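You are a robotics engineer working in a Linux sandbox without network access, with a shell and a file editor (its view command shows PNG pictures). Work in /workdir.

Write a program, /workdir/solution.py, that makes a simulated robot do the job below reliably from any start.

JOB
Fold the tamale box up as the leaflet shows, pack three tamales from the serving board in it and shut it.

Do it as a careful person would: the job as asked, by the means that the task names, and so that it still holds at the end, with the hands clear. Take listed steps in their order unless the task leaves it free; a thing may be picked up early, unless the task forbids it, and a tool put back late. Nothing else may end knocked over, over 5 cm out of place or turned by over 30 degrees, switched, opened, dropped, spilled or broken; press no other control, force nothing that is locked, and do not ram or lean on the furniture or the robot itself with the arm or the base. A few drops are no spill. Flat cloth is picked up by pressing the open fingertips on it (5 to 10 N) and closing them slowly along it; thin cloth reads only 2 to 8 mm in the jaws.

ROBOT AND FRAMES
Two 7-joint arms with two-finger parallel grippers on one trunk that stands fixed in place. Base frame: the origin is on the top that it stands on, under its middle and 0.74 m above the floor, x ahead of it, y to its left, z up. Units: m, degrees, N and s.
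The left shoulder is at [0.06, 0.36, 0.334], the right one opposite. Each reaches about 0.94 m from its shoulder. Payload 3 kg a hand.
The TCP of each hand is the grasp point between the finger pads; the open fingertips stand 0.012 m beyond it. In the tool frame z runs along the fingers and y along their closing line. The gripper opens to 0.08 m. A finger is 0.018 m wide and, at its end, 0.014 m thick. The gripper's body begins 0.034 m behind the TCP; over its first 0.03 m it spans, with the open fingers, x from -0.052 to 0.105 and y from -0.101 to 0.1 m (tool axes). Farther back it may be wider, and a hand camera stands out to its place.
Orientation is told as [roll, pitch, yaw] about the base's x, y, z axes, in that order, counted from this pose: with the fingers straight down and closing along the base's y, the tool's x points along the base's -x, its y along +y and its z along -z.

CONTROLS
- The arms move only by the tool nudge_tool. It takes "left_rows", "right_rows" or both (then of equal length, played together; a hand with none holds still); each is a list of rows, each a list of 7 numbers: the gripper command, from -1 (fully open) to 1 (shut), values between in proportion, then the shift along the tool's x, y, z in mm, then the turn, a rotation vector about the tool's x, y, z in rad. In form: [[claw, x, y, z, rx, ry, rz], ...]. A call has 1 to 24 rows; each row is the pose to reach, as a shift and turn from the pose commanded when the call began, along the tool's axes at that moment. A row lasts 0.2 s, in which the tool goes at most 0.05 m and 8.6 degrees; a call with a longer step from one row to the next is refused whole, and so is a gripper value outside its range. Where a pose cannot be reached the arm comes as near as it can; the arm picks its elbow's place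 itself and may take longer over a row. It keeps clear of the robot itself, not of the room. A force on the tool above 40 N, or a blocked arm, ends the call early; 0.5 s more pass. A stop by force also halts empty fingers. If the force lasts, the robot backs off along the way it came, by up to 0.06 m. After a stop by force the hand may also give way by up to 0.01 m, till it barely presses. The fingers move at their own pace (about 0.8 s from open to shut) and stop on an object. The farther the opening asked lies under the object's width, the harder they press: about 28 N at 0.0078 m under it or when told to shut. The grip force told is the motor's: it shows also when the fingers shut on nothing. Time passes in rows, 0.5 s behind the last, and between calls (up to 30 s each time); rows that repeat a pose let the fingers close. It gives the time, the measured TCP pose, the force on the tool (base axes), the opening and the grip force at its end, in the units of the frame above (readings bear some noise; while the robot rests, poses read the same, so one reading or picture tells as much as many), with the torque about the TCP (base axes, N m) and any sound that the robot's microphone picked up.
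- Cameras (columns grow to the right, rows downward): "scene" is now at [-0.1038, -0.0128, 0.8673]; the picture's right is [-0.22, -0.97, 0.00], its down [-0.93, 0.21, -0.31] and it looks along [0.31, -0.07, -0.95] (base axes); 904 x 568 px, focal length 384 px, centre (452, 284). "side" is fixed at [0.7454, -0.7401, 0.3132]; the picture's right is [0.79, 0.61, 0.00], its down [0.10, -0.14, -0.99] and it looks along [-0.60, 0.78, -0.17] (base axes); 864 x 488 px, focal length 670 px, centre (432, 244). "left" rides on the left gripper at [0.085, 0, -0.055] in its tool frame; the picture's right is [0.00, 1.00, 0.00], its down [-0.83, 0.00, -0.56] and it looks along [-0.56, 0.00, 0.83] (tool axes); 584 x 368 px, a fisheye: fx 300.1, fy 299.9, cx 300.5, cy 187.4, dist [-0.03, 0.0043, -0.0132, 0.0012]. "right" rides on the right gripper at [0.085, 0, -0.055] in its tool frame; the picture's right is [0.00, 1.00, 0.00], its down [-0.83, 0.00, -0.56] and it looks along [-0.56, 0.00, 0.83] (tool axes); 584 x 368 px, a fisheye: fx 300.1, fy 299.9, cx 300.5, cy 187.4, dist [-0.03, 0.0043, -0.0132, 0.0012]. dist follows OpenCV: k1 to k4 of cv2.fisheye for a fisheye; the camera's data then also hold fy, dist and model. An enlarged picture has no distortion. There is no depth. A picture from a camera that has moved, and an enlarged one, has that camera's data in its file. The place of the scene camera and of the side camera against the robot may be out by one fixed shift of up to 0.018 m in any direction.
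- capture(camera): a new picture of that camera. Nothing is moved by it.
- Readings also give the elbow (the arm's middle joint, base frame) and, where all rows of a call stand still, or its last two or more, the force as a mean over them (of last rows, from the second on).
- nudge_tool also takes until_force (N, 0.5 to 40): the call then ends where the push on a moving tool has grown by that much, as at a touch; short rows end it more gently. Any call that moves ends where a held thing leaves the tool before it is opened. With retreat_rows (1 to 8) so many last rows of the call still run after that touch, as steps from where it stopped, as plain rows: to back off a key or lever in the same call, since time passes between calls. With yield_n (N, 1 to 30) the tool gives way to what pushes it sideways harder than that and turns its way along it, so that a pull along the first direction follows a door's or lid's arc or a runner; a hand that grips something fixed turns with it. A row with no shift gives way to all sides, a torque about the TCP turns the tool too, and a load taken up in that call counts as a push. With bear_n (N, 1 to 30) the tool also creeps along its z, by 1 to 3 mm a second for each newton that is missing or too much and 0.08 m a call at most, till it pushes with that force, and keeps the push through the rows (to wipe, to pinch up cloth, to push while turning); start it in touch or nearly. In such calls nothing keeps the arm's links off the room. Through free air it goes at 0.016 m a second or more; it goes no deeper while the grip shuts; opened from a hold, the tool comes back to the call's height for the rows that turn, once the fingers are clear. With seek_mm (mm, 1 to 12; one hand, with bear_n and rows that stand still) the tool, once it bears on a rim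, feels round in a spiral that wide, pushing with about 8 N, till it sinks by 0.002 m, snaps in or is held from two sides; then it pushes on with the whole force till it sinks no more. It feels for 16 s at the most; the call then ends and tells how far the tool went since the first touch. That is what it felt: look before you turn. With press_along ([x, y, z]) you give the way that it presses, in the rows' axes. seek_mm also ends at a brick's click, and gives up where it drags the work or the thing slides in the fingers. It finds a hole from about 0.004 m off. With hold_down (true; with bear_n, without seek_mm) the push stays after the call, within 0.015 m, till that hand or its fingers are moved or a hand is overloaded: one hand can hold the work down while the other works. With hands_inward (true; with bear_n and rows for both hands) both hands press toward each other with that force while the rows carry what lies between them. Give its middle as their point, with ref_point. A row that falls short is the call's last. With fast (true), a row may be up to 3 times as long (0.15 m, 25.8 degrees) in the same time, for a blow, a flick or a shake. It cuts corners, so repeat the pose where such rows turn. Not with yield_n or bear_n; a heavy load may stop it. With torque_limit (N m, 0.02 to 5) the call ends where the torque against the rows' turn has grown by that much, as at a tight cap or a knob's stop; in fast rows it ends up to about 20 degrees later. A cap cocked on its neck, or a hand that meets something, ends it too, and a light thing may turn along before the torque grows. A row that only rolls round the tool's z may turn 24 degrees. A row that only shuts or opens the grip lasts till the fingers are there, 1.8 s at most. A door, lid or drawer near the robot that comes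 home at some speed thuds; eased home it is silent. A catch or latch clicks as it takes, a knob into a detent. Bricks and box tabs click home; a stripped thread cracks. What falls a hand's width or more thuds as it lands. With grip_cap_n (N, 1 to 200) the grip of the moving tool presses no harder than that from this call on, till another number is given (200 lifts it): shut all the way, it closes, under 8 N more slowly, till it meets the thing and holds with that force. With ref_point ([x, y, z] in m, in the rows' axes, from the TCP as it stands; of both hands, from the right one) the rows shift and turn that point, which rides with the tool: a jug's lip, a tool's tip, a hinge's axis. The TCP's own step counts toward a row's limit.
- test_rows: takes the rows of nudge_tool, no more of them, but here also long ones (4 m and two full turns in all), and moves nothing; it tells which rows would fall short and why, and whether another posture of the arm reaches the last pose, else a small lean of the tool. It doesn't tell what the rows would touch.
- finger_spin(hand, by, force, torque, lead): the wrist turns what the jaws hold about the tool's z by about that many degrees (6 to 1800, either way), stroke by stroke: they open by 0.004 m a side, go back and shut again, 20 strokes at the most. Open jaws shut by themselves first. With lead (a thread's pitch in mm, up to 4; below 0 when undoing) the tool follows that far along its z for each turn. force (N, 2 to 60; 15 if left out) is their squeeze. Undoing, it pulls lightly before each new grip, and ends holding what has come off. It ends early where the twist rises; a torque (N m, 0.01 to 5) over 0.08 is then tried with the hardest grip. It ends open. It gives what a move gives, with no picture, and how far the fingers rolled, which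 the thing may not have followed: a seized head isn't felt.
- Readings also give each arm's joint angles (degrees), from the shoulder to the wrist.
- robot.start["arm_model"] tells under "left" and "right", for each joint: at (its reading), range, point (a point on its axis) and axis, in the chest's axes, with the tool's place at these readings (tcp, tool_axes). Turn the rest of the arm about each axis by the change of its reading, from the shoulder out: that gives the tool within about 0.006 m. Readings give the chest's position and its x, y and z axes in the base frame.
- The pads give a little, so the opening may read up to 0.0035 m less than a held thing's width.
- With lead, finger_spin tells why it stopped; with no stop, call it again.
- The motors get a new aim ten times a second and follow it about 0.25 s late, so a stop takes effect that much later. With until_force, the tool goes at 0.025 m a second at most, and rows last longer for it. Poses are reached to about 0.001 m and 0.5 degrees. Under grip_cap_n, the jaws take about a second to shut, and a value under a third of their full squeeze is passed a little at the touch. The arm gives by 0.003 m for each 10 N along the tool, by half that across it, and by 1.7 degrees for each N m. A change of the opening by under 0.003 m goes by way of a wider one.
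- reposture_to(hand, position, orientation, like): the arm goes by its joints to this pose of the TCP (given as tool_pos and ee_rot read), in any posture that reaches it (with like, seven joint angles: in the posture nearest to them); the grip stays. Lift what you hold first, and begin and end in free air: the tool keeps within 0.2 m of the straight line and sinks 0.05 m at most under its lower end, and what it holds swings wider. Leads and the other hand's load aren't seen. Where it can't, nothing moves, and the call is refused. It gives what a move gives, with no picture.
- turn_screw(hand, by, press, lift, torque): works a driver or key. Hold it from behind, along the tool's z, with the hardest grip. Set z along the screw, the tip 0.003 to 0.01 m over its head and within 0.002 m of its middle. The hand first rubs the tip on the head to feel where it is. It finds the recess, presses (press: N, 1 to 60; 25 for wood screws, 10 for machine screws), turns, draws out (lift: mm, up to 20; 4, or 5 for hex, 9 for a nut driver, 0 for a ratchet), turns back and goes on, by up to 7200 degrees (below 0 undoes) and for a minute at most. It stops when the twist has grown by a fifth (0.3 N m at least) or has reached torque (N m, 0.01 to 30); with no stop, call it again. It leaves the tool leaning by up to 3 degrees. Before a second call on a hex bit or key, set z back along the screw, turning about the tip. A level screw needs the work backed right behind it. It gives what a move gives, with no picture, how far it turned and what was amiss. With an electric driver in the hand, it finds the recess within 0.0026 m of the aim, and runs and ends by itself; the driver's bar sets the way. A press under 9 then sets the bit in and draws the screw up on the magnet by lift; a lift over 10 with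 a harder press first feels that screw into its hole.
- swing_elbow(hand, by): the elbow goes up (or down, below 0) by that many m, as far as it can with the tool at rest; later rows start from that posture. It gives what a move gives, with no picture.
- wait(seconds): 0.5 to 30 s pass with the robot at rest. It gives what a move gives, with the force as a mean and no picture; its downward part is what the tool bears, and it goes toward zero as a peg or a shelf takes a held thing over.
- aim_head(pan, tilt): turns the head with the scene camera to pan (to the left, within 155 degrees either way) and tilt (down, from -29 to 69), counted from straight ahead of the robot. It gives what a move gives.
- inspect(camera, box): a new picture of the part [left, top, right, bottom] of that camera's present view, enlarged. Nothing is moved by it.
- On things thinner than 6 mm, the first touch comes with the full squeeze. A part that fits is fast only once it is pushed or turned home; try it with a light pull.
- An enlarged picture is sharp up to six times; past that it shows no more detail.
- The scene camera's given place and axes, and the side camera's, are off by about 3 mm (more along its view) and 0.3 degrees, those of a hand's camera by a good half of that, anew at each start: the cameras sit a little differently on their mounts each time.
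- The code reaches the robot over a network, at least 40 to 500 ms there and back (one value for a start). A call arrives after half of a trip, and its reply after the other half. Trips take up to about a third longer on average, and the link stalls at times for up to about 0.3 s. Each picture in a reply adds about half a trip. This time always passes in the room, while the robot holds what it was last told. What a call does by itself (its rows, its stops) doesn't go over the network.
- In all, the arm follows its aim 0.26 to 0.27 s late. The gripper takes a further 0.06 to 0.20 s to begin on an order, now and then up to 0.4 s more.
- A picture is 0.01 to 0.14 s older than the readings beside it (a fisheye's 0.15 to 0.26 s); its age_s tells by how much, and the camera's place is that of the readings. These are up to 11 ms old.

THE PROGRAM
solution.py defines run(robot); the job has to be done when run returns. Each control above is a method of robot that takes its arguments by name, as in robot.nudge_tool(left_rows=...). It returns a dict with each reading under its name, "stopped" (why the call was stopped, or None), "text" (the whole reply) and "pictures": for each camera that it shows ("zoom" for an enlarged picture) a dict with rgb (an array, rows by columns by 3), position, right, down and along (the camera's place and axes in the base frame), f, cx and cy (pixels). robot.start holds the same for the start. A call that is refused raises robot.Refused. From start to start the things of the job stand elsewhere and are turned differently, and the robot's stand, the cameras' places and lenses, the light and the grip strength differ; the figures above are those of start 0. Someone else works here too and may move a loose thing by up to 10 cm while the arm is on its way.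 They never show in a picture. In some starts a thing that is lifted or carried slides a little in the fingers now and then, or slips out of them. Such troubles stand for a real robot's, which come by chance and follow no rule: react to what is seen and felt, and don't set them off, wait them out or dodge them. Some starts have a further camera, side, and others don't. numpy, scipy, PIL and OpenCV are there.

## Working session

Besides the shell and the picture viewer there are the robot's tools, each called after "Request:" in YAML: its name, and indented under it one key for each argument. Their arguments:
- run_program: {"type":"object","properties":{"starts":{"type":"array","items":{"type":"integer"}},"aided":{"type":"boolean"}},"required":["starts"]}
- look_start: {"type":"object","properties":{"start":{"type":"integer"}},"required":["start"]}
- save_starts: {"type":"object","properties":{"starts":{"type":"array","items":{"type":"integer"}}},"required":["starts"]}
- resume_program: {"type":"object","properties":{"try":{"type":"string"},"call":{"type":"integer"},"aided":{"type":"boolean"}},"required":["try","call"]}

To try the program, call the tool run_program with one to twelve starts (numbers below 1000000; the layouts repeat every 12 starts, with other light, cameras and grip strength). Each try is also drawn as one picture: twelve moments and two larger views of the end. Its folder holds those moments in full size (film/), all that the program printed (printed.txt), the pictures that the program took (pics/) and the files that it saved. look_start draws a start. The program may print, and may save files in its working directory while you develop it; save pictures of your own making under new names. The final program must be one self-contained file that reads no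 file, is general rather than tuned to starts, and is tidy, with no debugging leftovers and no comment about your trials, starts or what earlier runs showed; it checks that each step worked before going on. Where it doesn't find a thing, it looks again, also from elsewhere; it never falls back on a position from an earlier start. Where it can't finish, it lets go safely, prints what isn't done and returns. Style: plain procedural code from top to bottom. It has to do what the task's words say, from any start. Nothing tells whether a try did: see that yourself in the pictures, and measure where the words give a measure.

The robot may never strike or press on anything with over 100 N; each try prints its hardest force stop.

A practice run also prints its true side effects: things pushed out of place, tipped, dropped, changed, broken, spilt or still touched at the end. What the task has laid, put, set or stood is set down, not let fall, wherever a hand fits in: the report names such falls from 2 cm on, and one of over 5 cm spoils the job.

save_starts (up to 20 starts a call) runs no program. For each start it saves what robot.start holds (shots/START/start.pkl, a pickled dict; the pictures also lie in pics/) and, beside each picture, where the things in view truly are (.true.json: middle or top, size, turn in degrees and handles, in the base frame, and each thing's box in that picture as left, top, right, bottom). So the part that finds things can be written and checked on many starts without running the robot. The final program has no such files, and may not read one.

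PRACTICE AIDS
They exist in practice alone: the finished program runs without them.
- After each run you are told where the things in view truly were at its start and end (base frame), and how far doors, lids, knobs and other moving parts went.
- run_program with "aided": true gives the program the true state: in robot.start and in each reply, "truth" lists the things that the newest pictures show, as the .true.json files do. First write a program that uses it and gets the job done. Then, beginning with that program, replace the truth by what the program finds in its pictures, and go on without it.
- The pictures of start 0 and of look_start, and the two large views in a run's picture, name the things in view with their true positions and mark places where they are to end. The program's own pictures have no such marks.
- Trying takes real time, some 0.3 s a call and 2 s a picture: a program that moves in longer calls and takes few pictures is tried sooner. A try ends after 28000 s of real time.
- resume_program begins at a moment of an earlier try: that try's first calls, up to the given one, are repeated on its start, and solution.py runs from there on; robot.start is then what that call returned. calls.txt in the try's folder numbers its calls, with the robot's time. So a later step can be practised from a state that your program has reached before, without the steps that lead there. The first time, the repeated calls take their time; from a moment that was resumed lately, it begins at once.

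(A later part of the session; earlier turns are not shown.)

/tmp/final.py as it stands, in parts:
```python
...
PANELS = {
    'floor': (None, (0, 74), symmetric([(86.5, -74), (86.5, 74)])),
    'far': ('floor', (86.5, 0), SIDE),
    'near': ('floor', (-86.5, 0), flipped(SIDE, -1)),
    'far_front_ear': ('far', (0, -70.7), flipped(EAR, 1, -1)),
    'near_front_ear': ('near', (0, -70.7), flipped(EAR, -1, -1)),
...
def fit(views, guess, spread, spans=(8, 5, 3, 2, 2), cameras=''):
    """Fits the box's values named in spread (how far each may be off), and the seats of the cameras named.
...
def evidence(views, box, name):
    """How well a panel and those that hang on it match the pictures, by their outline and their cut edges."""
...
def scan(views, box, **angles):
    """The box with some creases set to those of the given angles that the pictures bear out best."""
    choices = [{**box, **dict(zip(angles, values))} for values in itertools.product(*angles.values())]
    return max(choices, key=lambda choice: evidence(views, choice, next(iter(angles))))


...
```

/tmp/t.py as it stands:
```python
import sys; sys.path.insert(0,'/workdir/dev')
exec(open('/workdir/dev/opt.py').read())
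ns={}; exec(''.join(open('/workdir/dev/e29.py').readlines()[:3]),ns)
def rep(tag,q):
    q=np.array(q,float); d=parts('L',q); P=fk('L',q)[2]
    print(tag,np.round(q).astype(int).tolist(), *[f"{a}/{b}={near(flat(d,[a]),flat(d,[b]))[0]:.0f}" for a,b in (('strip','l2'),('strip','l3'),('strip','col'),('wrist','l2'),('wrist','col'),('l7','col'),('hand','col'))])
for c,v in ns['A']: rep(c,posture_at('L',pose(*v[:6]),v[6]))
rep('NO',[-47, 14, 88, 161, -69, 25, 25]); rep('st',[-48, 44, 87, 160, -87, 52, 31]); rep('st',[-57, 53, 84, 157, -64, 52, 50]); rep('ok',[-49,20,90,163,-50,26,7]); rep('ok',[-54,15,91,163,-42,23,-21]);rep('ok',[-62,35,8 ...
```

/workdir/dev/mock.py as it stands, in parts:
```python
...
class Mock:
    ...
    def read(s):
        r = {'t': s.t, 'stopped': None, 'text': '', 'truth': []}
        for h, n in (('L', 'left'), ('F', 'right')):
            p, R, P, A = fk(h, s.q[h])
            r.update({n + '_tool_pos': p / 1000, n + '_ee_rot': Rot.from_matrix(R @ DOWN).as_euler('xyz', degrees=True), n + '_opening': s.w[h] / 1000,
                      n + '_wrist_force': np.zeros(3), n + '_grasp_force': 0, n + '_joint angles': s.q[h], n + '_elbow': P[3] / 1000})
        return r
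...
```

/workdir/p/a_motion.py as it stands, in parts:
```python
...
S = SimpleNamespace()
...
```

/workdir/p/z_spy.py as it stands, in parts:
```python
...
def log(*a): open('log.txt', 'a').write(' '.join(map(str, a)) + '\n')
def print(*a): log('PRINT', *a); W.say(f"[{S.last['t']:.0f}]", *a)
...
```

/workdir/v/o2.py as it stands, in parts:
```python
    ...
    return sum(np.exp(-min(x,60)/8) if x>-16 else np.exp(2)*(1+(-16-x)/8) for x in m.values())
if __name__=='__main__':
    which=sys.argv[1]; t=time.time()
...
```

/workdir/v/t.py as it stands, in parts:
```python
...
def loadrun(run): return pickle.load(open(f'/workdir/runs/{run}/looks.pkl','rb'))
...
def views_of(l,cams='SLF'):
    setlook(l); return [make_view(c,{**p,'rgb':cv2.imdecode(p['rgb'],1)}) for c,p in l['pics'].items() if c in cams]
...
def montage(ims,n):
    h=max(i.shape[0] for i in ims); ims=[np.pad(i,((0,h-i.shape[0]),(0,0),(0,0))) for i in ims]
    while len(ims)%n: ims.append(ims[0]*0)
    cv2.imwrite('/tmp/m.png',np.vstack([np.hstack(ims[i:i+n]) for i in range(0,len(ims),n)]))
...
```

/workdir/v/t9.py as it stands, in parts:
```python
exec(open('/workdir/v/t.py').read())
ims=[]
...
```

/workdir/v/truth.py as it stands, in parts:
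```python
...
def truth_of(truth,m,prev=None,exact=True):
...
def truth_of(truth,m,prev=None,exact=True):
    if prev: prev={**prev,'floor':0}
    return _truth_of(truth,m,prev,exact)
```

```bash
cd /workdir && cat > lg.sh <<'P'
#!/bin/bash
# lg.sh RUN 'from' 'to' [lines]
awk "/$2/,/$3/" runs/$1/log.txt | grep -E "^==|=[-0-9]+ box|STOP|SHORT|PRINT|measure|MOVED|REFUSED|POSTURE" | grep -v "held thing" | sed -E 's/ t=[0-9]+//; s/ cpu=.*//; s/ +/ /g; s/-0([, ])/0\1/g' | cut -c1-150 | head -${4:-60}
P
chmod +x lg.sh; ./lg.sh 094_start122 '== fold the far back' '== raise the front' 60; ./lg.sh 094_start122 '== raise the back' 'XXX' 42
```

```text
== fold the far back ear in.9
 measure #30 SL share=0.88 err [-0.5 -0.2 -0.4] 
pinch:962 L=84,-41,23 f=0,0,0 w=2.6 | F=99 box=211,132,9
ready_for_back_ear:1190 L=87,-39,23 f=0,0,0 w=2.6 | F=90 box=187,79,1
release:1008 L=96,-40,23 f=0,0,0 w=59.5 | F=65 box=181,80,0
 measure #31 S share=1.00 err [-1.1 -0.0 -0.3] F=66(65)
 measure #33 SF share=0.87 err [-1.0 0.1 -0.2] 
fold_back_ear:1065 L=88,33,21 f=0,5,5 w=0.2 | F=34 Fbe=172 box=181,80,0
fold_back_ear:1066 L=99,102,100 f=0,-1,0 w=0.2 | F=51 Fbe=91 box=181,80,0
 measure #34 S share=0.96 err [-1.3 -0.2 -0.3] F=52(51) Fbe=92(91)
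== fold the near back ear in.6
 measure #36 SL share=0.88 err [-1.2 -0.3 -0.4] 
fold_near_back_ear:1219 go L | MOVED serving board [1.0 4.0 0.0] box=235,62,13
 measure #37 S share=0.91 err [-1.2 -0.2 -0.4] N=80(79) Nbe=91(3)
== fold the front ears in.4
 measure #39 SL share=0.82 err [-1.2 -0.2 -0.4] 
pinch:959 L=87,46,18 f=-1,0,0 w=72.2 | MOVED box leaflet [8.0 0.0 0.0] box=235,62,13
pinch:961 L=85,47,19 f=0,0,0 w=24.0 | F=60 box=217,61,12
pinch:962 L=82,49,23 f=0,0,3 w=4.3 | F=92 box=227,65,12
fold_front_ears:1253 L=86,49,24 f=0,0,0 w=2.4 | F=89 box=199,93,-3 tilt=1
fold_front_ear:1081 F=89,-109,10 f=2,-1,11 w=39.1 | rim=2 box=200,93,-3
fold_front_ear:1082 F=24,-93,24 f=1,0,-1 w=40.0 | Ffe=69 box=199,93,-3
fold_front_ear:1083 F=21,-57,30 f=0,0,0 w=40.1 | Ffe=123 box=199,93,-3 tilt=1
fold_front_ear:1084 F=40,-110,82 f=-1,0,0 w=40.1 | Ffe=62 box=200,92,-3 tilt=1
fold_front_ears:1256 L=83,49,22 f=0,0,3 w=3.9 | F=92 box=223,153,17
fold_front_ear:1082 F=-23,-89,34 f=-1,0,0 w=40.1 | Nfe=76 box=223,153,16
fold_front_ear:1083 F=-20,-55,40 f=0,0,0 w=40.3 | N=78 Nfe=115 box=222,153,16
fold_front_ear:1084 F=-41,-106,92 f=0,0,1 w=40.3 | Nfe=58 box=222,153,16
hold_for_front:1243 L=86,48,24 f=0,0,0 w=2.6 | F=89 box=225,136,16 tilt=1
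 measure #42 SLF share=0.87 err [-1.1 -0.5 -0.1 -0.0 0.0] Ffe=64(62) Nfe=60(58)
== crease the front.8
 measure #45 SLF share=0.87 err [-1.2 -0.5 -0.1 -0.0 0.0] rim=1(3)
PRINT Trying to crease the front: the card is not bent far enough.
release:1008 L=97,47,18 f=0,0,0 w=60.4 | F=65 box=202,135,8
 measure #46 S share=0.99 err [-1.1 -0.3 -0.4] F=66(65) rim=2(3)
 measure #48 SL share=0.84 err [-1.1 -0.3 -0.4] 
pinch:962 L=84,48,23 f=1,0,3 w=3.6 | F=92 box=198,135,8
hold_for_front:1243 L=87,49,23 f=0,0,2 w=2.6 | F=90 box=227,133,16
crease_front:1267 F=-15,-196,1 f=0,-3,0 w=0.0 | rim=4 box=227,134,16
crease_front:1278 F=-14,-182,45 f=-1,-3,-1 w=0.0 | front=8 rim=22 inner=13 box=226,134,16
crease_front:1279 F=-15,-143,55 f=1,-3,2 w=0.0 | rim=73 box=226,135,15
crease_front:1280 F=-16,-211,59 f=0,1,0 w=0.0 | rim=35 box=226,135,15
 measure #51 SLF share=0.84 err [-1.2 -0.4 -0.3 -0.0 0.0] rim=36(35)
== raise the front.7
== raise the back wall.8
 measure #57 SF share=0.88 err [-1.5 0.6 -0.2] 
hoist:994 F=87,-45,25 f=0,0,-1 w=2.6 | back=-3 box=211,-19,1 up=77 tilt=1
 measure #60 SLF share=0.70 err [-1.1 -2.0 -0.1 0.2 -2.7] 
 measure #60 SLF share=0.70 err [-1.1 -2.0 -0.1 0.2 -2.7] 
 measure #60 SLF share=0.70 err [-1.1 -2.0 -0.1 0.2 -2.7] 
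 measure #60 SLF share=0.70 err [-1.1 -2.0 -0.1 0.2 -2.7] 
 measure #60 SLF share=0.70 err [-1.1 -2.0 -0.1 0.2 -2.7] 
raise_back:1363 go L | lid=-2 box=341,-310,19 up=107 tilt=42
 measure #63 SLF share=0.37 err [-6.2 0.9 -1.0 -0.1 -0.2] 
 measure #63 SLF share=0.41 err [-6.0 -4.8 -1.0 -2.0 -3.6] 
 measure #63 SLF share=0.26 err [-9.5 3.7 2.2 3.7 4.3] 
 measure #63 SLF share=0.22 err [2.6 -7.8 -0.4 -7.2 -10.3] 
 measure #63 SLF share=0.41 err [-6.0 -4.8 -1.0 -2.0 -3.6] 
raise_back:1366 L=-66,38,216 f=-9,11,12 w=76.3 F=89,-45,20 f=9,-11,-12 w=5.4 | lid=70 Nw=-4 flap=11 box=348,-292,29 up=103 tilt=40
raise_back:1368 L=-59,212,144 f=-1,2,2 w=76.5 | lid=45 flap=3 box=348,-276,20 up=90 tilt=22
raise_back:1369 L=-45,275,142 f=1,1,0 w=60.6 | lid=22 box=348,-275,19 up=93 tilt=22
 measure #66 SLF share=0.35 err [-0.4 -0.1 -0.2 -14.6 -16.4] back=32(-4)
 measure #66 SLF share=0.35 err [-0.4 -0.1 -0.2 -14.7 -16.6] back=33(-4)
 measure #66 SLF share=0.48 err [-0.7 1.7 -0.4 -10.4 -10.9] back=27(-4)
 measure #66 SLF share=0.35 err [-0.0 -0.5 -0.3 -15.5 -17.6] back=34(-4)
 measure #66 SLF share=0.35 err [-0.4 -0.1 -0.2 -14.7 -16.6] back=33(-4)
follow_slip:707 F=86,-47,28 f=0,0,0 w=2.4 | lid=23 box=349,-283,20 up=89 tilt=11
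== fold the flap.3
 SHORT right row 6 (row 6: joint 5 at its end (1 is at the shoulder); short by 0.005 m and 0.0 degrees)
PRINT Trying to fold the flap: a pose is out of reach.
 SHORT right row 6 (row 6: the arm would meet the robot's body; short by 0.005 m and 0.0 degrees)
PRINT While letting go: a pose is out of reach.
 SHORT right row 1 (row 1: the arm would meet the robot's body; short by 0.008 m and 0.0 degrees)
PRINT While letting go: a pose is out of reach.
 SHORT right row 1 (row 1: the arm would meet the robot's body; short by 0.009 m and 0.0 degrees)
PRINT While letting go: a pose is out of reach.
 measure #69 SLF share=0.57 err [-1.3 -0.5 -0.2 -8.6 -9.1] F=89(89) back=25(-4) flap=6(0)
 measure #69 SLF share=0.57 err [-1.2 -0.5 -0.2 -8.6 -9.1] F=89(89) back=25(-4) flap=6(0)
 measure #69 SLF share=0.57 err [-1.3 -0.5 -0.2 -8.6 -9.1] F=89(89) back=25(-4) flap=6(0)
 measure #69 SLF share=0.56 err [-0.9 -0.3 -0.1 -8.9 -9.1] F=98(89) back=25(-4) flap=5(0)
 measure #69 SLF share=0.57 err [-1.3 -0.5 -0.2 -8.6 -9.1] F=89(89) back=25(-4) flap=6(0)
fold_flap:1382 L=-44,264,93 f=0,0,0 w=5.2 | lid=19 box=349,-283,20 up=89 tilt=11
fold_flap:1383 L=-43,274,18 f=1,-3,-1 w=6.4 F=86,-45,29 f=-2,4,0 w=2.4 | flap=52 box=340,-296,19 up=108 tilt=30
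fold_flap:1384 L=-45,256,17 f=-1,4,1 w=4.2 F=87,-48,28 f=1,-4,-1 w=2.5 | lid=7 flap=115 box=341,-288,21 up=88 tilt=2
fold_flap:1385 L=-46,248,103 f=0,1,0 w=4.2 F=86,-46,29 f=0,-1,-1 w=2.4 | lid=24 flap=60 box=350,-285,19 up=84 tilt=5
fold_flap:1386 L=-46,251,148 f=0,0,-1 w=60.2 | lid=15 box=350,-285,19 up=84 tilt=5
```

```bash
cd /workdir && awk '/== fold the near back/,/== fold the front/' runs/094_start122/log.txt | cut -c1-140; awk '/== fold the near back/,/== fold the front/' runs/094_start106/log.txt | grep -E "fold_back_ear|measure|PRINT|STOP|go" | cut -c1-140; sed -n 1212,1222p /tmp/final.py; export OMP_NUM_THREADS=1; python3 - <<'P'
exec(open('/workdir/v/t.py').read())
ims=[]
for run,idx in (('094_start122',(35,37,56,57)),('094_start106',(27,28,31,32))):
    L=loadrun(run)
    for i in idx:
        l=L[i]; c,p=next(iter(l['pics'].items())); im=cv2.imdecode(p['rgb'],1); im=cv2.resize(im,(520,int(im.shape[0]*520/im.shape[1])),interpolation=cv2.INTER_AREA); cv2.putText(im,f"{run[-3:]} #{i} {c} {l['tag'][:22]}",(4,16),0,.5,(0,255,255),1); ims.append(im)
montage(ims,3)
P
```

```text
== fold the near back ear in t=284.6
fold_near_back_ear:1210 t=287 L=154,111,270 f=0,0,-0 w=70.4 |  box=181,80,0
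fold_near_back_ear:1211 t=289 go L  |  box=181,80,0
   measure #36 SL share=0.88 err [-1.2 -0.3 -0.4]  cpu=0.2
rest_on:866 t=291 L=99,192,13 f=0,0,-1 w=70.4 |  box=181,80,0
rest_on:867 t=293 L=99,193,7 f=-4,2,13 w=70.4 |  box=182,80,0
fold_near_back_ear:1214 t=296 go F  |  box=182,80,0
fold_back_ear:1062 t=297 F=-20,-40,140 f=0,-0,-0 w=0.1 |  box=182,80,0
fold_back_ear:1063 t=299 go F  |  box=182,80,0
fold_back_ear:1064 t=301 F=-136,109,18 f=-0,0,0 w=0.1 |  box=182,80,0
fold_back_ear:1065 t=309 F=-81,33,22 f=-0,-0,-0 w=0.1 | F=55 Nbe=4 TAM 179,-202,22 TAM 97,-199,22 box=236,61,13
fold_back_ear:1066 t=313 F=-74,99,101 f=-0,-0,-0 w=0.1 |  box=235,61,13
fold_near_back_ear:1216 t=315 go F  |  box=235,61,13
fold_near_back_ear:1217 t=318 go F  |  box=235,61,13
fold_near_back_ear:1218 t=320 L=101,192,76 f=0,-1,-1 w=70.1 |  box=235,62,13
fold_near_back_ear:1219 t=322 go L  | MOVED serving board [1.0 4.0 0.0] box=235,62,13
   measure #37 S share=0.91 err [-1.2 -0.2 -0.4] N=80(79) Nbe=91(3) cpu=0.7
== fold the front ears in t=322.4
fold_near_back_ear:1211 t=255 go L  |  box=182,80,0
   measure #27 SL share=0.95 err [1.3 -0.0 0.1]  cpu=0.2
fold_near_back_ear:1214 t=262 go F  |  box=182,80,0
fold_back_ear:1062 t=263 F=-20,-40,140 f=0,-0,0 w=0.0 |  box=182,80,0
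fold_back_ear:1063 t=265 go F  |  box=182,80,0
fold_back_ear:1064 t=267 F=-134,111,19 f=1,0,-0 w=0.0 |  box=182,80,0
fold_back_ear:1065 t=275 F=-81,31,22 f=-0,-0,0 w=0.0 | Nbe=3 TAM 74,-199,22 TAM 156,-202,22 TAM 237,-205,22 box=242,60,14
fold_back_ear:1066 t=279 F=-72,99,101 f=0,-1,0 w=0.0 |  box=241,61,14
fold_near_back_ear:1216 t=281 go F  |  box=241,61,14
fold_near_back_ear:1217 t=284 go F  | MOVED serving board [2.0 -7.0 0.0] box=241,61,14
fold_near_back_ear:1219 t=288 go L  |  box=241,61,14
   measure #28 S share=0.76 err [1.1 0.6 0.1] N=80(79) Nbe=1(2) cpu=0.9
PRINT Trying to fold the near back ear in: the card is not bent far enough.
   measure #29 S share=0.75 err [0.7 0.8 0.1] F=21(46) N=81(79) Nbe=3(2) cpu=1.2
pinch:957 t=297 go L  |  box=241,61,14
   measure #31 SL share=0.56 err [0.7 0.5 0.1]  cpu=0.2
   measure #31 SL share=0.56 err [0.7 0.5 0.1]  cpu=0.1
release:1011 t=314 go L  |  box=181,76,0
   measure #32 S share=0.96 err [1.1 0.4 0.1] F=59(59) cpu=0.5
fold_near_back_ear:1211 t=318 go L  |  box=181,76,0
   measure #34 SL share=0.94 err [1.2 -0.0 0.0]  cpu=0.2
fold_near_back_ear:1214 t=327 go F  |  box=181,77,0
fold_back_ear:1062 t=328 F=-19,-40,140 f=0,0,0 w=0.0 |  box=181,77,0
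fold_back_ear:1063 t=330 go F  |  box=181,77,0
fold_back_ear:1064 t=332 F=-133,111,20 f=1,-0,-0 w=0.0 |  box=181,77,0
fold_back_ear:1065 t=340 F=-79,31,23 f=0,-0,-0 w=0.0 |  box=239,58,14
fold_back_ear:1066 t=343 F=-70,99,100 f=0,-0,0 w=0.0 |  box=238,59,13
fold_near_back_ear:1216 t=345 go F  |  box=238,59,13
fold_near_back_ear:1217 t=348 go F  |  box=238,59,13
fold_near_back_ear:1219 t=353 go L  |  box=238,59,13
   measure #35 S share=0.80 err [1.2 0.5 0.2] N=80(79) Nbe=91(2) cpu=0.8
    rest_on('L', 100, 192, 0, 29)
    bear('L', 15)
    go('F', at(-20, -40, 140, 80, 5, -5), 40)
    fold_back_ear('F', 'near', 26, (87, 1, -6), 50)
    go('F', at(-20, -40, 140, 80, 5, -5), 40)
    aside('F')
    lift('L', 70)
    aside('L')


def outer_finger(x, y, z, width=0, lean_x=0, lean_y=0):
```

View /tmp/m.png

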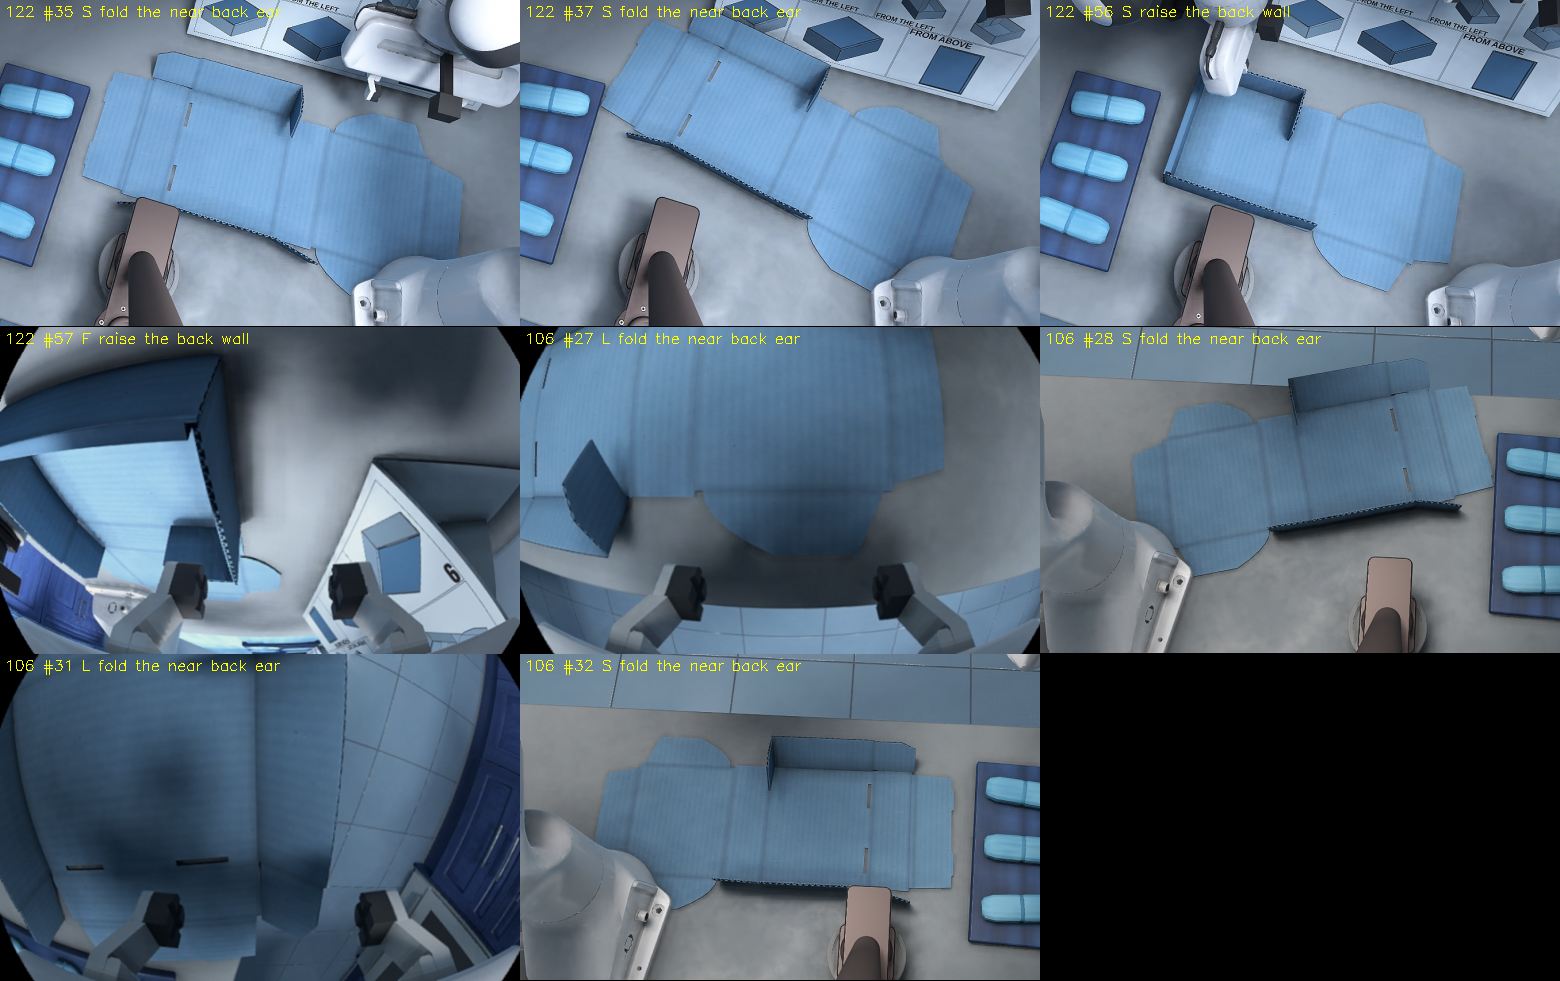

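```bash
cd /workdir && grep -E "measure.*(front|rim)=" runs/094_start106/log.txt | cut -c1-100; cat > v/c1.py <<'P'
"""collect every logged crease measurement: candidates with share and evidence"""
exec(open('/workdir/v/t.py').read())
LONG={k.replace('near','N').replace('far','F').replace('_front_ear','fe').replace('_back_ear','be').replace('_wing','w'):k for k in PANELS}
def cases(runs):
    for run in runs:
        try: L=loadrun(run)
        except Exception: continue
        seen=set()
        for line in open(f'/workdir/runs/{run}/log.txt'):
            m=re.match(r'\s+measure #(\d+) (\w+) share',line); cr=re.findall(r' (\w+)=(-?\d+)\((-?\d+)\)',line)
            cr=[c for c in cr if c[0] in LONG]
            if not m or not cr or m.group(1) in seen: continue
            seen.add(m.group(1)); i=int(m.group(1)); ls=L[i-len(m.group(2))+1:i+1]
            if ls[-1]['box']['up']>5 or 'lid' in [c[0] for c in cr]: continue
            yield run,i,ls,{LONG[a]:float(c) for a,b,c in cr}
if __name__=='__main__':
    runs=sorted(r.split('/')[-1] for p in sys.argv[2:] for r in glob.glob(f'/workdir/runs/{p}_*')); out=[]
    for run,i,ls,true in cases(runs):
        S.seats=ls[-1]['seats']; views=[v for l in ls for v in views_of(l)]; off=4 if len(ls)>1 else 15
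        T=truth_of(ls[-1]['truth'],ls[-1]['m'],exact=False); guess=dict(ls[-1]['box'])
        if np.hypot(T['x']-guess['x'],T['y']-guess['y'])>15: guess.update({k:T[k] for k in('x','y','yaw')})
        def refined(box,*free): return fit(views,box,dict(x=5,y=5,yaw=2,**dict.fromkeys(free,3)),spans=(6,3,2,2))
        box=fit(views,guess,dict(x=off,y=off,yaw=off/3),spans=(off-1,.6*off,5,3))[0]
        for crease in true:
            cands=[refined(c,crease) for c in (box,scan(views,box,**{crease:np.arange(-20,131,3)}),{**box,crease:true[crease]},{**box,crease:0 if true[crease]>20 else 90})]
            out.append((run,i,ls[-1]['tag'],crease,true[crease],[(c[crease],s,evidence(views,c,crease)) for c,s in cands]))
            box=cands[2][0]
    pickle.dump(out,open(sys.argv[1],'wb')); print(len(out))
P
export OMP_NUM_THREADS=1; (python3 v/c1.py /tmp/c1a.pkl 088 094 &); python3 v/c1.py /tmp/c1b.pkl 086 087 092; sleep 45; ls -la /tmp/c1?.pkl
```

```text
   measure #43 SLF share=0.58 err [0.7 0.1 0.0 -0.0 0.0] rim=33(34) cpu=0.8
   measure #46 SLF share=0.35 err [1.3 0.4 0.2 -0.0 -0.0] front=-1(38) cpu=0.9
   measure #47 S share=0.70 err [0.2 0.4 -0.1] F=57(59) front=39(36) cpu=0.8
   measure #52 SLF share=0.34 err [1.2 0.2 0.1 -0.0 -0.0] front=38(38) cpu=1.5
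   measure #53 S share=0.99 err [1.6 0.9 0.2] front=90(90) cpu=0.4
241
278
-rw-r--r-- 1 agent agent 77197 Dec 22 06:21 /tmp/c1a.pkl
-rw-r--r-- 1 agent agent 67308 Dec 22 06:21 /tmp/c1b.pkl
```

```bash
cd /workdir; ls; ls p p_a v; wc -l p/*.py; cat mk.sh
```

```text
dev
dg.sh
final_084.py
lg.sh
mk.sh
p
p_a
pics
runs
shots
sol_final_a.py
solution.py
start0
v
p:
a_motion.py
b_vision.py
c_track.py
d_handle.py
e_steps.py
z_spy.py

p_a:
a_motion.py
b_vision.py
c_track.py
d_handle.py
e_steps.py
z_spy.py

v:
c1.py
ed.py
mk.py
mock2.py
o1.py
o2.py
t.py
t1.py
t2.py
t3.py
t4.py
t5.py
t6.py
t7.py
t8.py
t9.py
truth.py
vis.py
  283 p/a_motion.py
  368 p/b_vision.py
  180 p/c_track.py
  311 p/d_handle.py
  484 p/e_steps.py
  104 p/z_spy.py
 1730 total
#!/bin/sh
# mk.sh final | dev | resume RUN STEP [count]
cd /workdir; cat p/[a-e]_*.py > /tmp/final.py
if [ "$1" = final ]; then cp /tmp/final.py solution.py; else cat /tmp/final.py p/z_spy.py > solution.py; fi
if [ "$1" = resume ]; then sed -i "s/^RESUME = None/RESUME = ('$2', '$3', ${4:-99})/" solution.py
python3 - "$2" "$3" <<'P'
import pickle,sys
t=[s for s in pickle.load(open(f'/workdir/runs/{sys.argv[1]}/states.pkl','rb')) if s[0]==sys.argv[2]][0][1]
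L=[l.split() for l in open(f'/workdir/runs/{sys.argv[1]}/calls.txt')]
print('call',[l for l in L if float(l[1])<=t+0.051][-1],t)
P
fi
python3 -c "import ast;ast.parse(open('/workdir/solution.py').read())"; wc -l /tmp/final.py
```

```bash
cd /workdir; cat p/a_*.py
```

```text
"""Folds the mailer box, packs three tamales in it and shuts it.

Lengths are in mm, angles in degrees. The work frame is the base frame, mirrored if need be so that the
blank's lid points to +y. Hand 'L' is the one on the lid's side, hand 'F' the one on the front wall's side.
The box frame has its origin under the middle of the box's floor, y toward the lid and x toward the far wall.
With the back wall raised the box can also rest on its lid: the floor is then tipped up out of that frame.
A pose is a pair (place of the TCP, tool axes); in a path it may have a gripper command as a third item.
"""
import itertools
import re
from contextlib import suppress
from types import SimpleNamespace

import cv2
import numpy as np
from scipy.optimize import least_squares
from scipy.spatial.transform import Rotation

X, Y, Z = np.eye(3)
DOWN = np.diag([-1.0, 1.0, -1.0])
OPEN, SHUT = -1.0, 1.0
POSE = ('x', 'y', 'yaw', 'up', 'pitch')
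ASIDE = {'L': (335, 190, 270, -20, 15), 'F': (335, -230, 190, 30, 12)}
FARTHER_ASIDE = 420, 290, 330, -40, 10

# poses of the box at which both arms can reach the work
EARS_PLACE = 175, 80, 1
FRONT_PLACE = 227, 132, 16
LIFTING_PLACE = 190, -20, 2
LID_PLACE = 350, -285, 20, 80
WINGS_PLACE = 176, -30, -3
PACKING_PLACE = 245, -42, -2
OVER_BOARD = 80

# angles of the back wall and the lid at which the two can come to rest
LID_STATES = (30, 0), (35, 40), (35, 80), (87, 48), (88, 92)

S = SimpleNamespace()


class Trouble(Exception):
    """A step went wrong and may be tried again."""


class Unfinished(Exception):
    """The job cannot go on."""


# ---------------------------------------------------------------- geometry

def rot(axis, degrees):
    return Rotation.from_rotvec(np.asarray(axis, float) * np.radians(degrees)).as_matrix()


def cs(degrees):
    return np.cos(np.radians(degrees)), np.sin(np.radians(degrees))


def unit(v):
    return v / np.maximum(np.linalg.norm(v, axis=-1, keepdims=True), 1e-9)


def dot(a, b):
    return np.sum(a * b, axis=-1)


def shares(count):
    return np.arange(1, count + 1) / count


def claw(width):
    return float(np.clip(1 - width / 40, -1, 1))


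def box_frame(box):
    return rot(Z, box['yaw']) @ rot(X, box['pitch']), np.array([box['x'], box['y'], box['up']])


def box_pose():
    return np.array([S.box[key] for key in POSE])


def place(values):
    """Notes the box's pose; height and pitch are zero unless given."""
    S.box.update(zip(POSE, (*values, 0, 0)))


def pose(x, y, z, yaw=0, lean_x=0, lean_y=0):
    """The pose with the fingertips at a point and the wrist leaning toward +x and +y."""
    R = rot(Y, lean_x) @ rot(X, -lean_y) @ rot(Z, yaw) @ DOWN
    return np.array([x, y, z]) - 12 * R[:, 2], R


def at(*args):
    """As pose, in the box frame."""
    p, R = pose(*args)
    B, origin = box_frame(S.box)
    return B @ p + origin, B @ R


def against(point, normals, *hand):
    """The pose whose shut, rounded fingertips touch the planes through a point of the box frame."""
    R = pose(0, 0, 0, *hand)[1]
    point = np.array(point, float)
    for normal in normals:
        v = -R.T @ normal
        point = point + normal * (5.5 * abs(v[0]) + 14 * abs(v[1]) - 3.5 * v[2] + 3.5 * np.hypot(v[0], v[2]))
    return at(*point, *hand)


def shifted(p, x=0, y=0, z=0):
    return p[0] + rot(Z, S.box['yaw']) @ [x, y, z], p[1]


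def tip(p):
    """Where the fingertips of a pose are in the box frame."""
    B, origin = box_frame(S.box)
    return B.T @ (p[0] + 12 * p[1][:, 2] - origin)


# ---------------------------------------------------------------- readings and moves

def set_mirror(sign):
    S.mirror = sign
    S.M = np.diag([1.0, sign, 1.0])
    S.arm = dict(zip('LF', ('left', 'right')[::sign]))
    S.aim = {hand: measured(hand) for hand in 'LF'}
    S.grip = {hand: claw(opening(hand)) for hand in 'LF'}


def reading(hand, name):
    return S.last[f'{S.arm[hand]}_{name}']


def opening(hand):
    return 1000 * reading(hand, 'opening')


def measured(hand):
    R = Rotation.from_euler('xyz', reading(hand, 'ee_rot'), degrees=True).as_matrix()
    return 1000 * S.M @ reading(hand, 'tool_pos'), S.M @ R @ DOWN @ S.M


def force(hand):
    """The force on a tool, along the box's axes."""
    value = S.last.get(f'{S.arm[hand]}_mean force', reading(hand, 'wrist_force'))
    return rot(Z, -S.box['yaw']) @ S.M @ value


def turn_between(a, b):
    return Rotation.from_matrix(a[1].T @ b[1]).as_rotvec()


def cut_rows(paths, step, turn):
    """Paths of equal length cut into rows, each {hand: (place, axes, gripper command)}."""
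    rows = []
    now = {hand: (*S.aim[hand], S.grip[hand]) for hand in paths}
    for goals in zip(*paths.values()):
        goals = {hand: (*goal, now[hand][2])[:3] for hand, goal in zip(paths, goals)}
        ways = {hand: (goals[hand][0] - now[hand][0], turn_between(now[hand], goals[hand])) for hand in paths}
        count = max(max(np.linalg.norm(d) / step, np.degrees(np.linalg.norm(w)) / turn) for d, w in ways.values())
        for t in shares(max(1, int(np.ceil(count - 1e-6)))):
            rows.append({hand: (now[hand][0] + t * d, now[hand][1] @ Rotation.from_rotvec(t * w).as_matrix(),
                                goals[hand][2]) for hand, (d, w) in ways.items()})
        now = goals
    return rows


def tool_row(base, goal):
    shift = S.M @ base[1].T @ (goal[0] - base[0])
    return [float(v) for v in (goal[2], *shift, *(S.mirror * S.M @ turn_between(base, goal)))]


def play(rows, **options):
    """Plays rows. After a stop it returns those that are left."""
    for part in np.array_split(np.arange(len(rows)), -(-len(rows) // 24)):
        tables = {f'{S.arm[hand]}_rows': [tool_row(S.aim[hand], rows[i][hand]) for i in part] for hand in rows[0]}
        S.last = S.robot.nudge_tool(**tables, **options)
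        S.clicks += S.last.get('heard', '').count('click')
        if S.last['stopped']:
            where = re.search(r'row (\d+)', S.last['stopped'])
            done = min(int(where.group(1)), len(part)) if where else len(part)
            left = rows[part[0] + max(0, done - (1 if 'held thing' in S.last['stopped'] else 3)):]
            S.aim = {hand: measured(hand) for hand in 'LF'}
            S.grip.update({hand: goal[2] for hand, goal in left[0].items()})
            return left
        for hand, (p, R, grip) in rows[part[-1]].items():
            short = any('out of reach' in key and key.startswith(S.arm[hand]) for key in S.last)
            S.aim[hand] = measured(hand) if short else (p, R)
            S.grip[hand] = grip
            if np.linalg.norm(S.aim[hand][0] - p) > 15:
                raise Trouble('a pose is out of reach')
    return []


def move(step=40, turn=8, settle=0, may_stop=False, L=None, F=None, **options):
    """Moves one hand or both along paths, by at most step and turn a row. After a stop it goes on slowly."""
    paths = {hand: path for hand, path in (('L', L), ('F', F)) if path}
    before = {hand: (*S.aim[hand], S.grip[hand]) for hand in 'LF'}
    rows = cut_rows(paths, step, turn)
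    rows += rows[-1:] * settle
    patience = 12
    while True:
        rows = play(rows, **options)
        if S.hold and opening(S.hold['hand']) < (1 if S.hold['thing'] == 'box' else 28):
            thing, S.hold = S.hold['thing'], None
            raise Trouble(f'the {thing} slipped out of the fingers')
        if not rows or may_stop or 'until_force' in options:
            return
        harmless = 'held thing' in S.last['stopped']
        patience -= 1 if harmless else 3 if step <= 10 else 6
        if patience <= 0:
            raise Trouble('a hand is blocked')
        rows = [{**before, **row} for row in rows]
        start = cut_rows({hand: [rows[0][hand]] for hand in 'LF'}, *((step, turn) if harmless else (2, 2)))
        rows = start + rows[1:] + rows[-1:]


def move_one(hand, path, **options):
    move(**{hand: path}, **options)


def grip(hand, command, settle=0, **options):
    move_one(hand, [(*S.aim[hand], command)], settle=settle, **options)


def chain(hand, angles):
    """Tool place, tool axes and a point on each joint's axis at these joint angles."""
    model = S.robot.start['arm_model']['left' if hand == 'L' else 'right']
    R, t, joints = np.eye(3), np.array([0, 0, 334.0]), []
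    for point, axis, change in zip(1000 * np.array(model['point']), model['axis'], angles - np.array(model['at'])):
        joints.append(R @ point + t)
        R = R @ rot(unit(np.array(axis)), change)
        t = joints[-1] - R @ point
    return 1000 * R @ model['tcp'] + t, R @ np.array(model['tool_axes']).T, joints


def joints_for(hand, goal, elbow):
    """Joint angles for a pose, with the elbow swung away from the mast by the angle given."""
    side = 1 if hand == 'L' else -1
    p, R = goal[:2]

    def miss(angles):
        a, B, joints = chain(hand, angles)
        line, arm = unit(joints[5] - joints[1]), joints[3] - joints[1]
        swing = np.degrees(np.arctan2(side * arm @ np.cross(Z, line), arm @ (Z - line * line[2])))
        return np.r_[a - p, 200 * Rotation.from_matrix(B @ R.T).as_rotvec(), swing - elbow]

    azimuth = np.degrees(np.arctan2(360 - side * p[1], p[0] - 60))
    yaw = (side * np.degrees(np.arctan2(-R[1, 0], -R[0, 0])) + 250) % 360 - 250
    guess = [azimuth - 2 * elbow, 15 + abs(elbow) / 2, 2 * elbow, 150, -elbow, 30, azimuth + yaw + elbow]
    q = least_squares(miss, guess, xtol=1e-5, max_nfev=60).x
    twin = np.r_[q[0] % 360 - 180, -q[1], q[2] % 360 - 180, q[3:]]
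    return min(q, twin, key=lambda v: (np.abs(v[[0, 2]]).max() > 162, v[1] < 0))


def go(hand, goal, elbow):
    """Goes through free air to a pose in a chosen posture, by rows first where the joints' way is refused."""
    p, R = goal[:2]
    request = dict(hand=S.arm[hand], position=list(S.M @ p / 1000), like=list(joints_for(hand, goal, elbow)),
                   orientation=list(Rotation.from_matrix(S.M @ R @ S.M @ DOWN).as_euler('xyz', degrees=True)))
    for _ in range(2):
        try:
            S.last = S.robot.reposture_to(**request)
        except S.robot.Refused:
            move_one(hand, [(p, R)], step=25, turn=6, settle=1)
            continue
        if S.last['stopped']:
            S.aim = {h: measured(h) for h in 'LF'}
            raise Trouble('an arm met something on its way')
        S.aim[hand] = p, R
        return


def aside(hand):
    go(hand, pose(*ASIDE[hand]), 30)


def lift(hand, height):
    """Lifts a hand, gently at first."""
    move_one(hand, [shifted(S.aim[hand], z=z) for z in (2.5, 5, 7.5, 10, 14, 20, height)], step=20)
```

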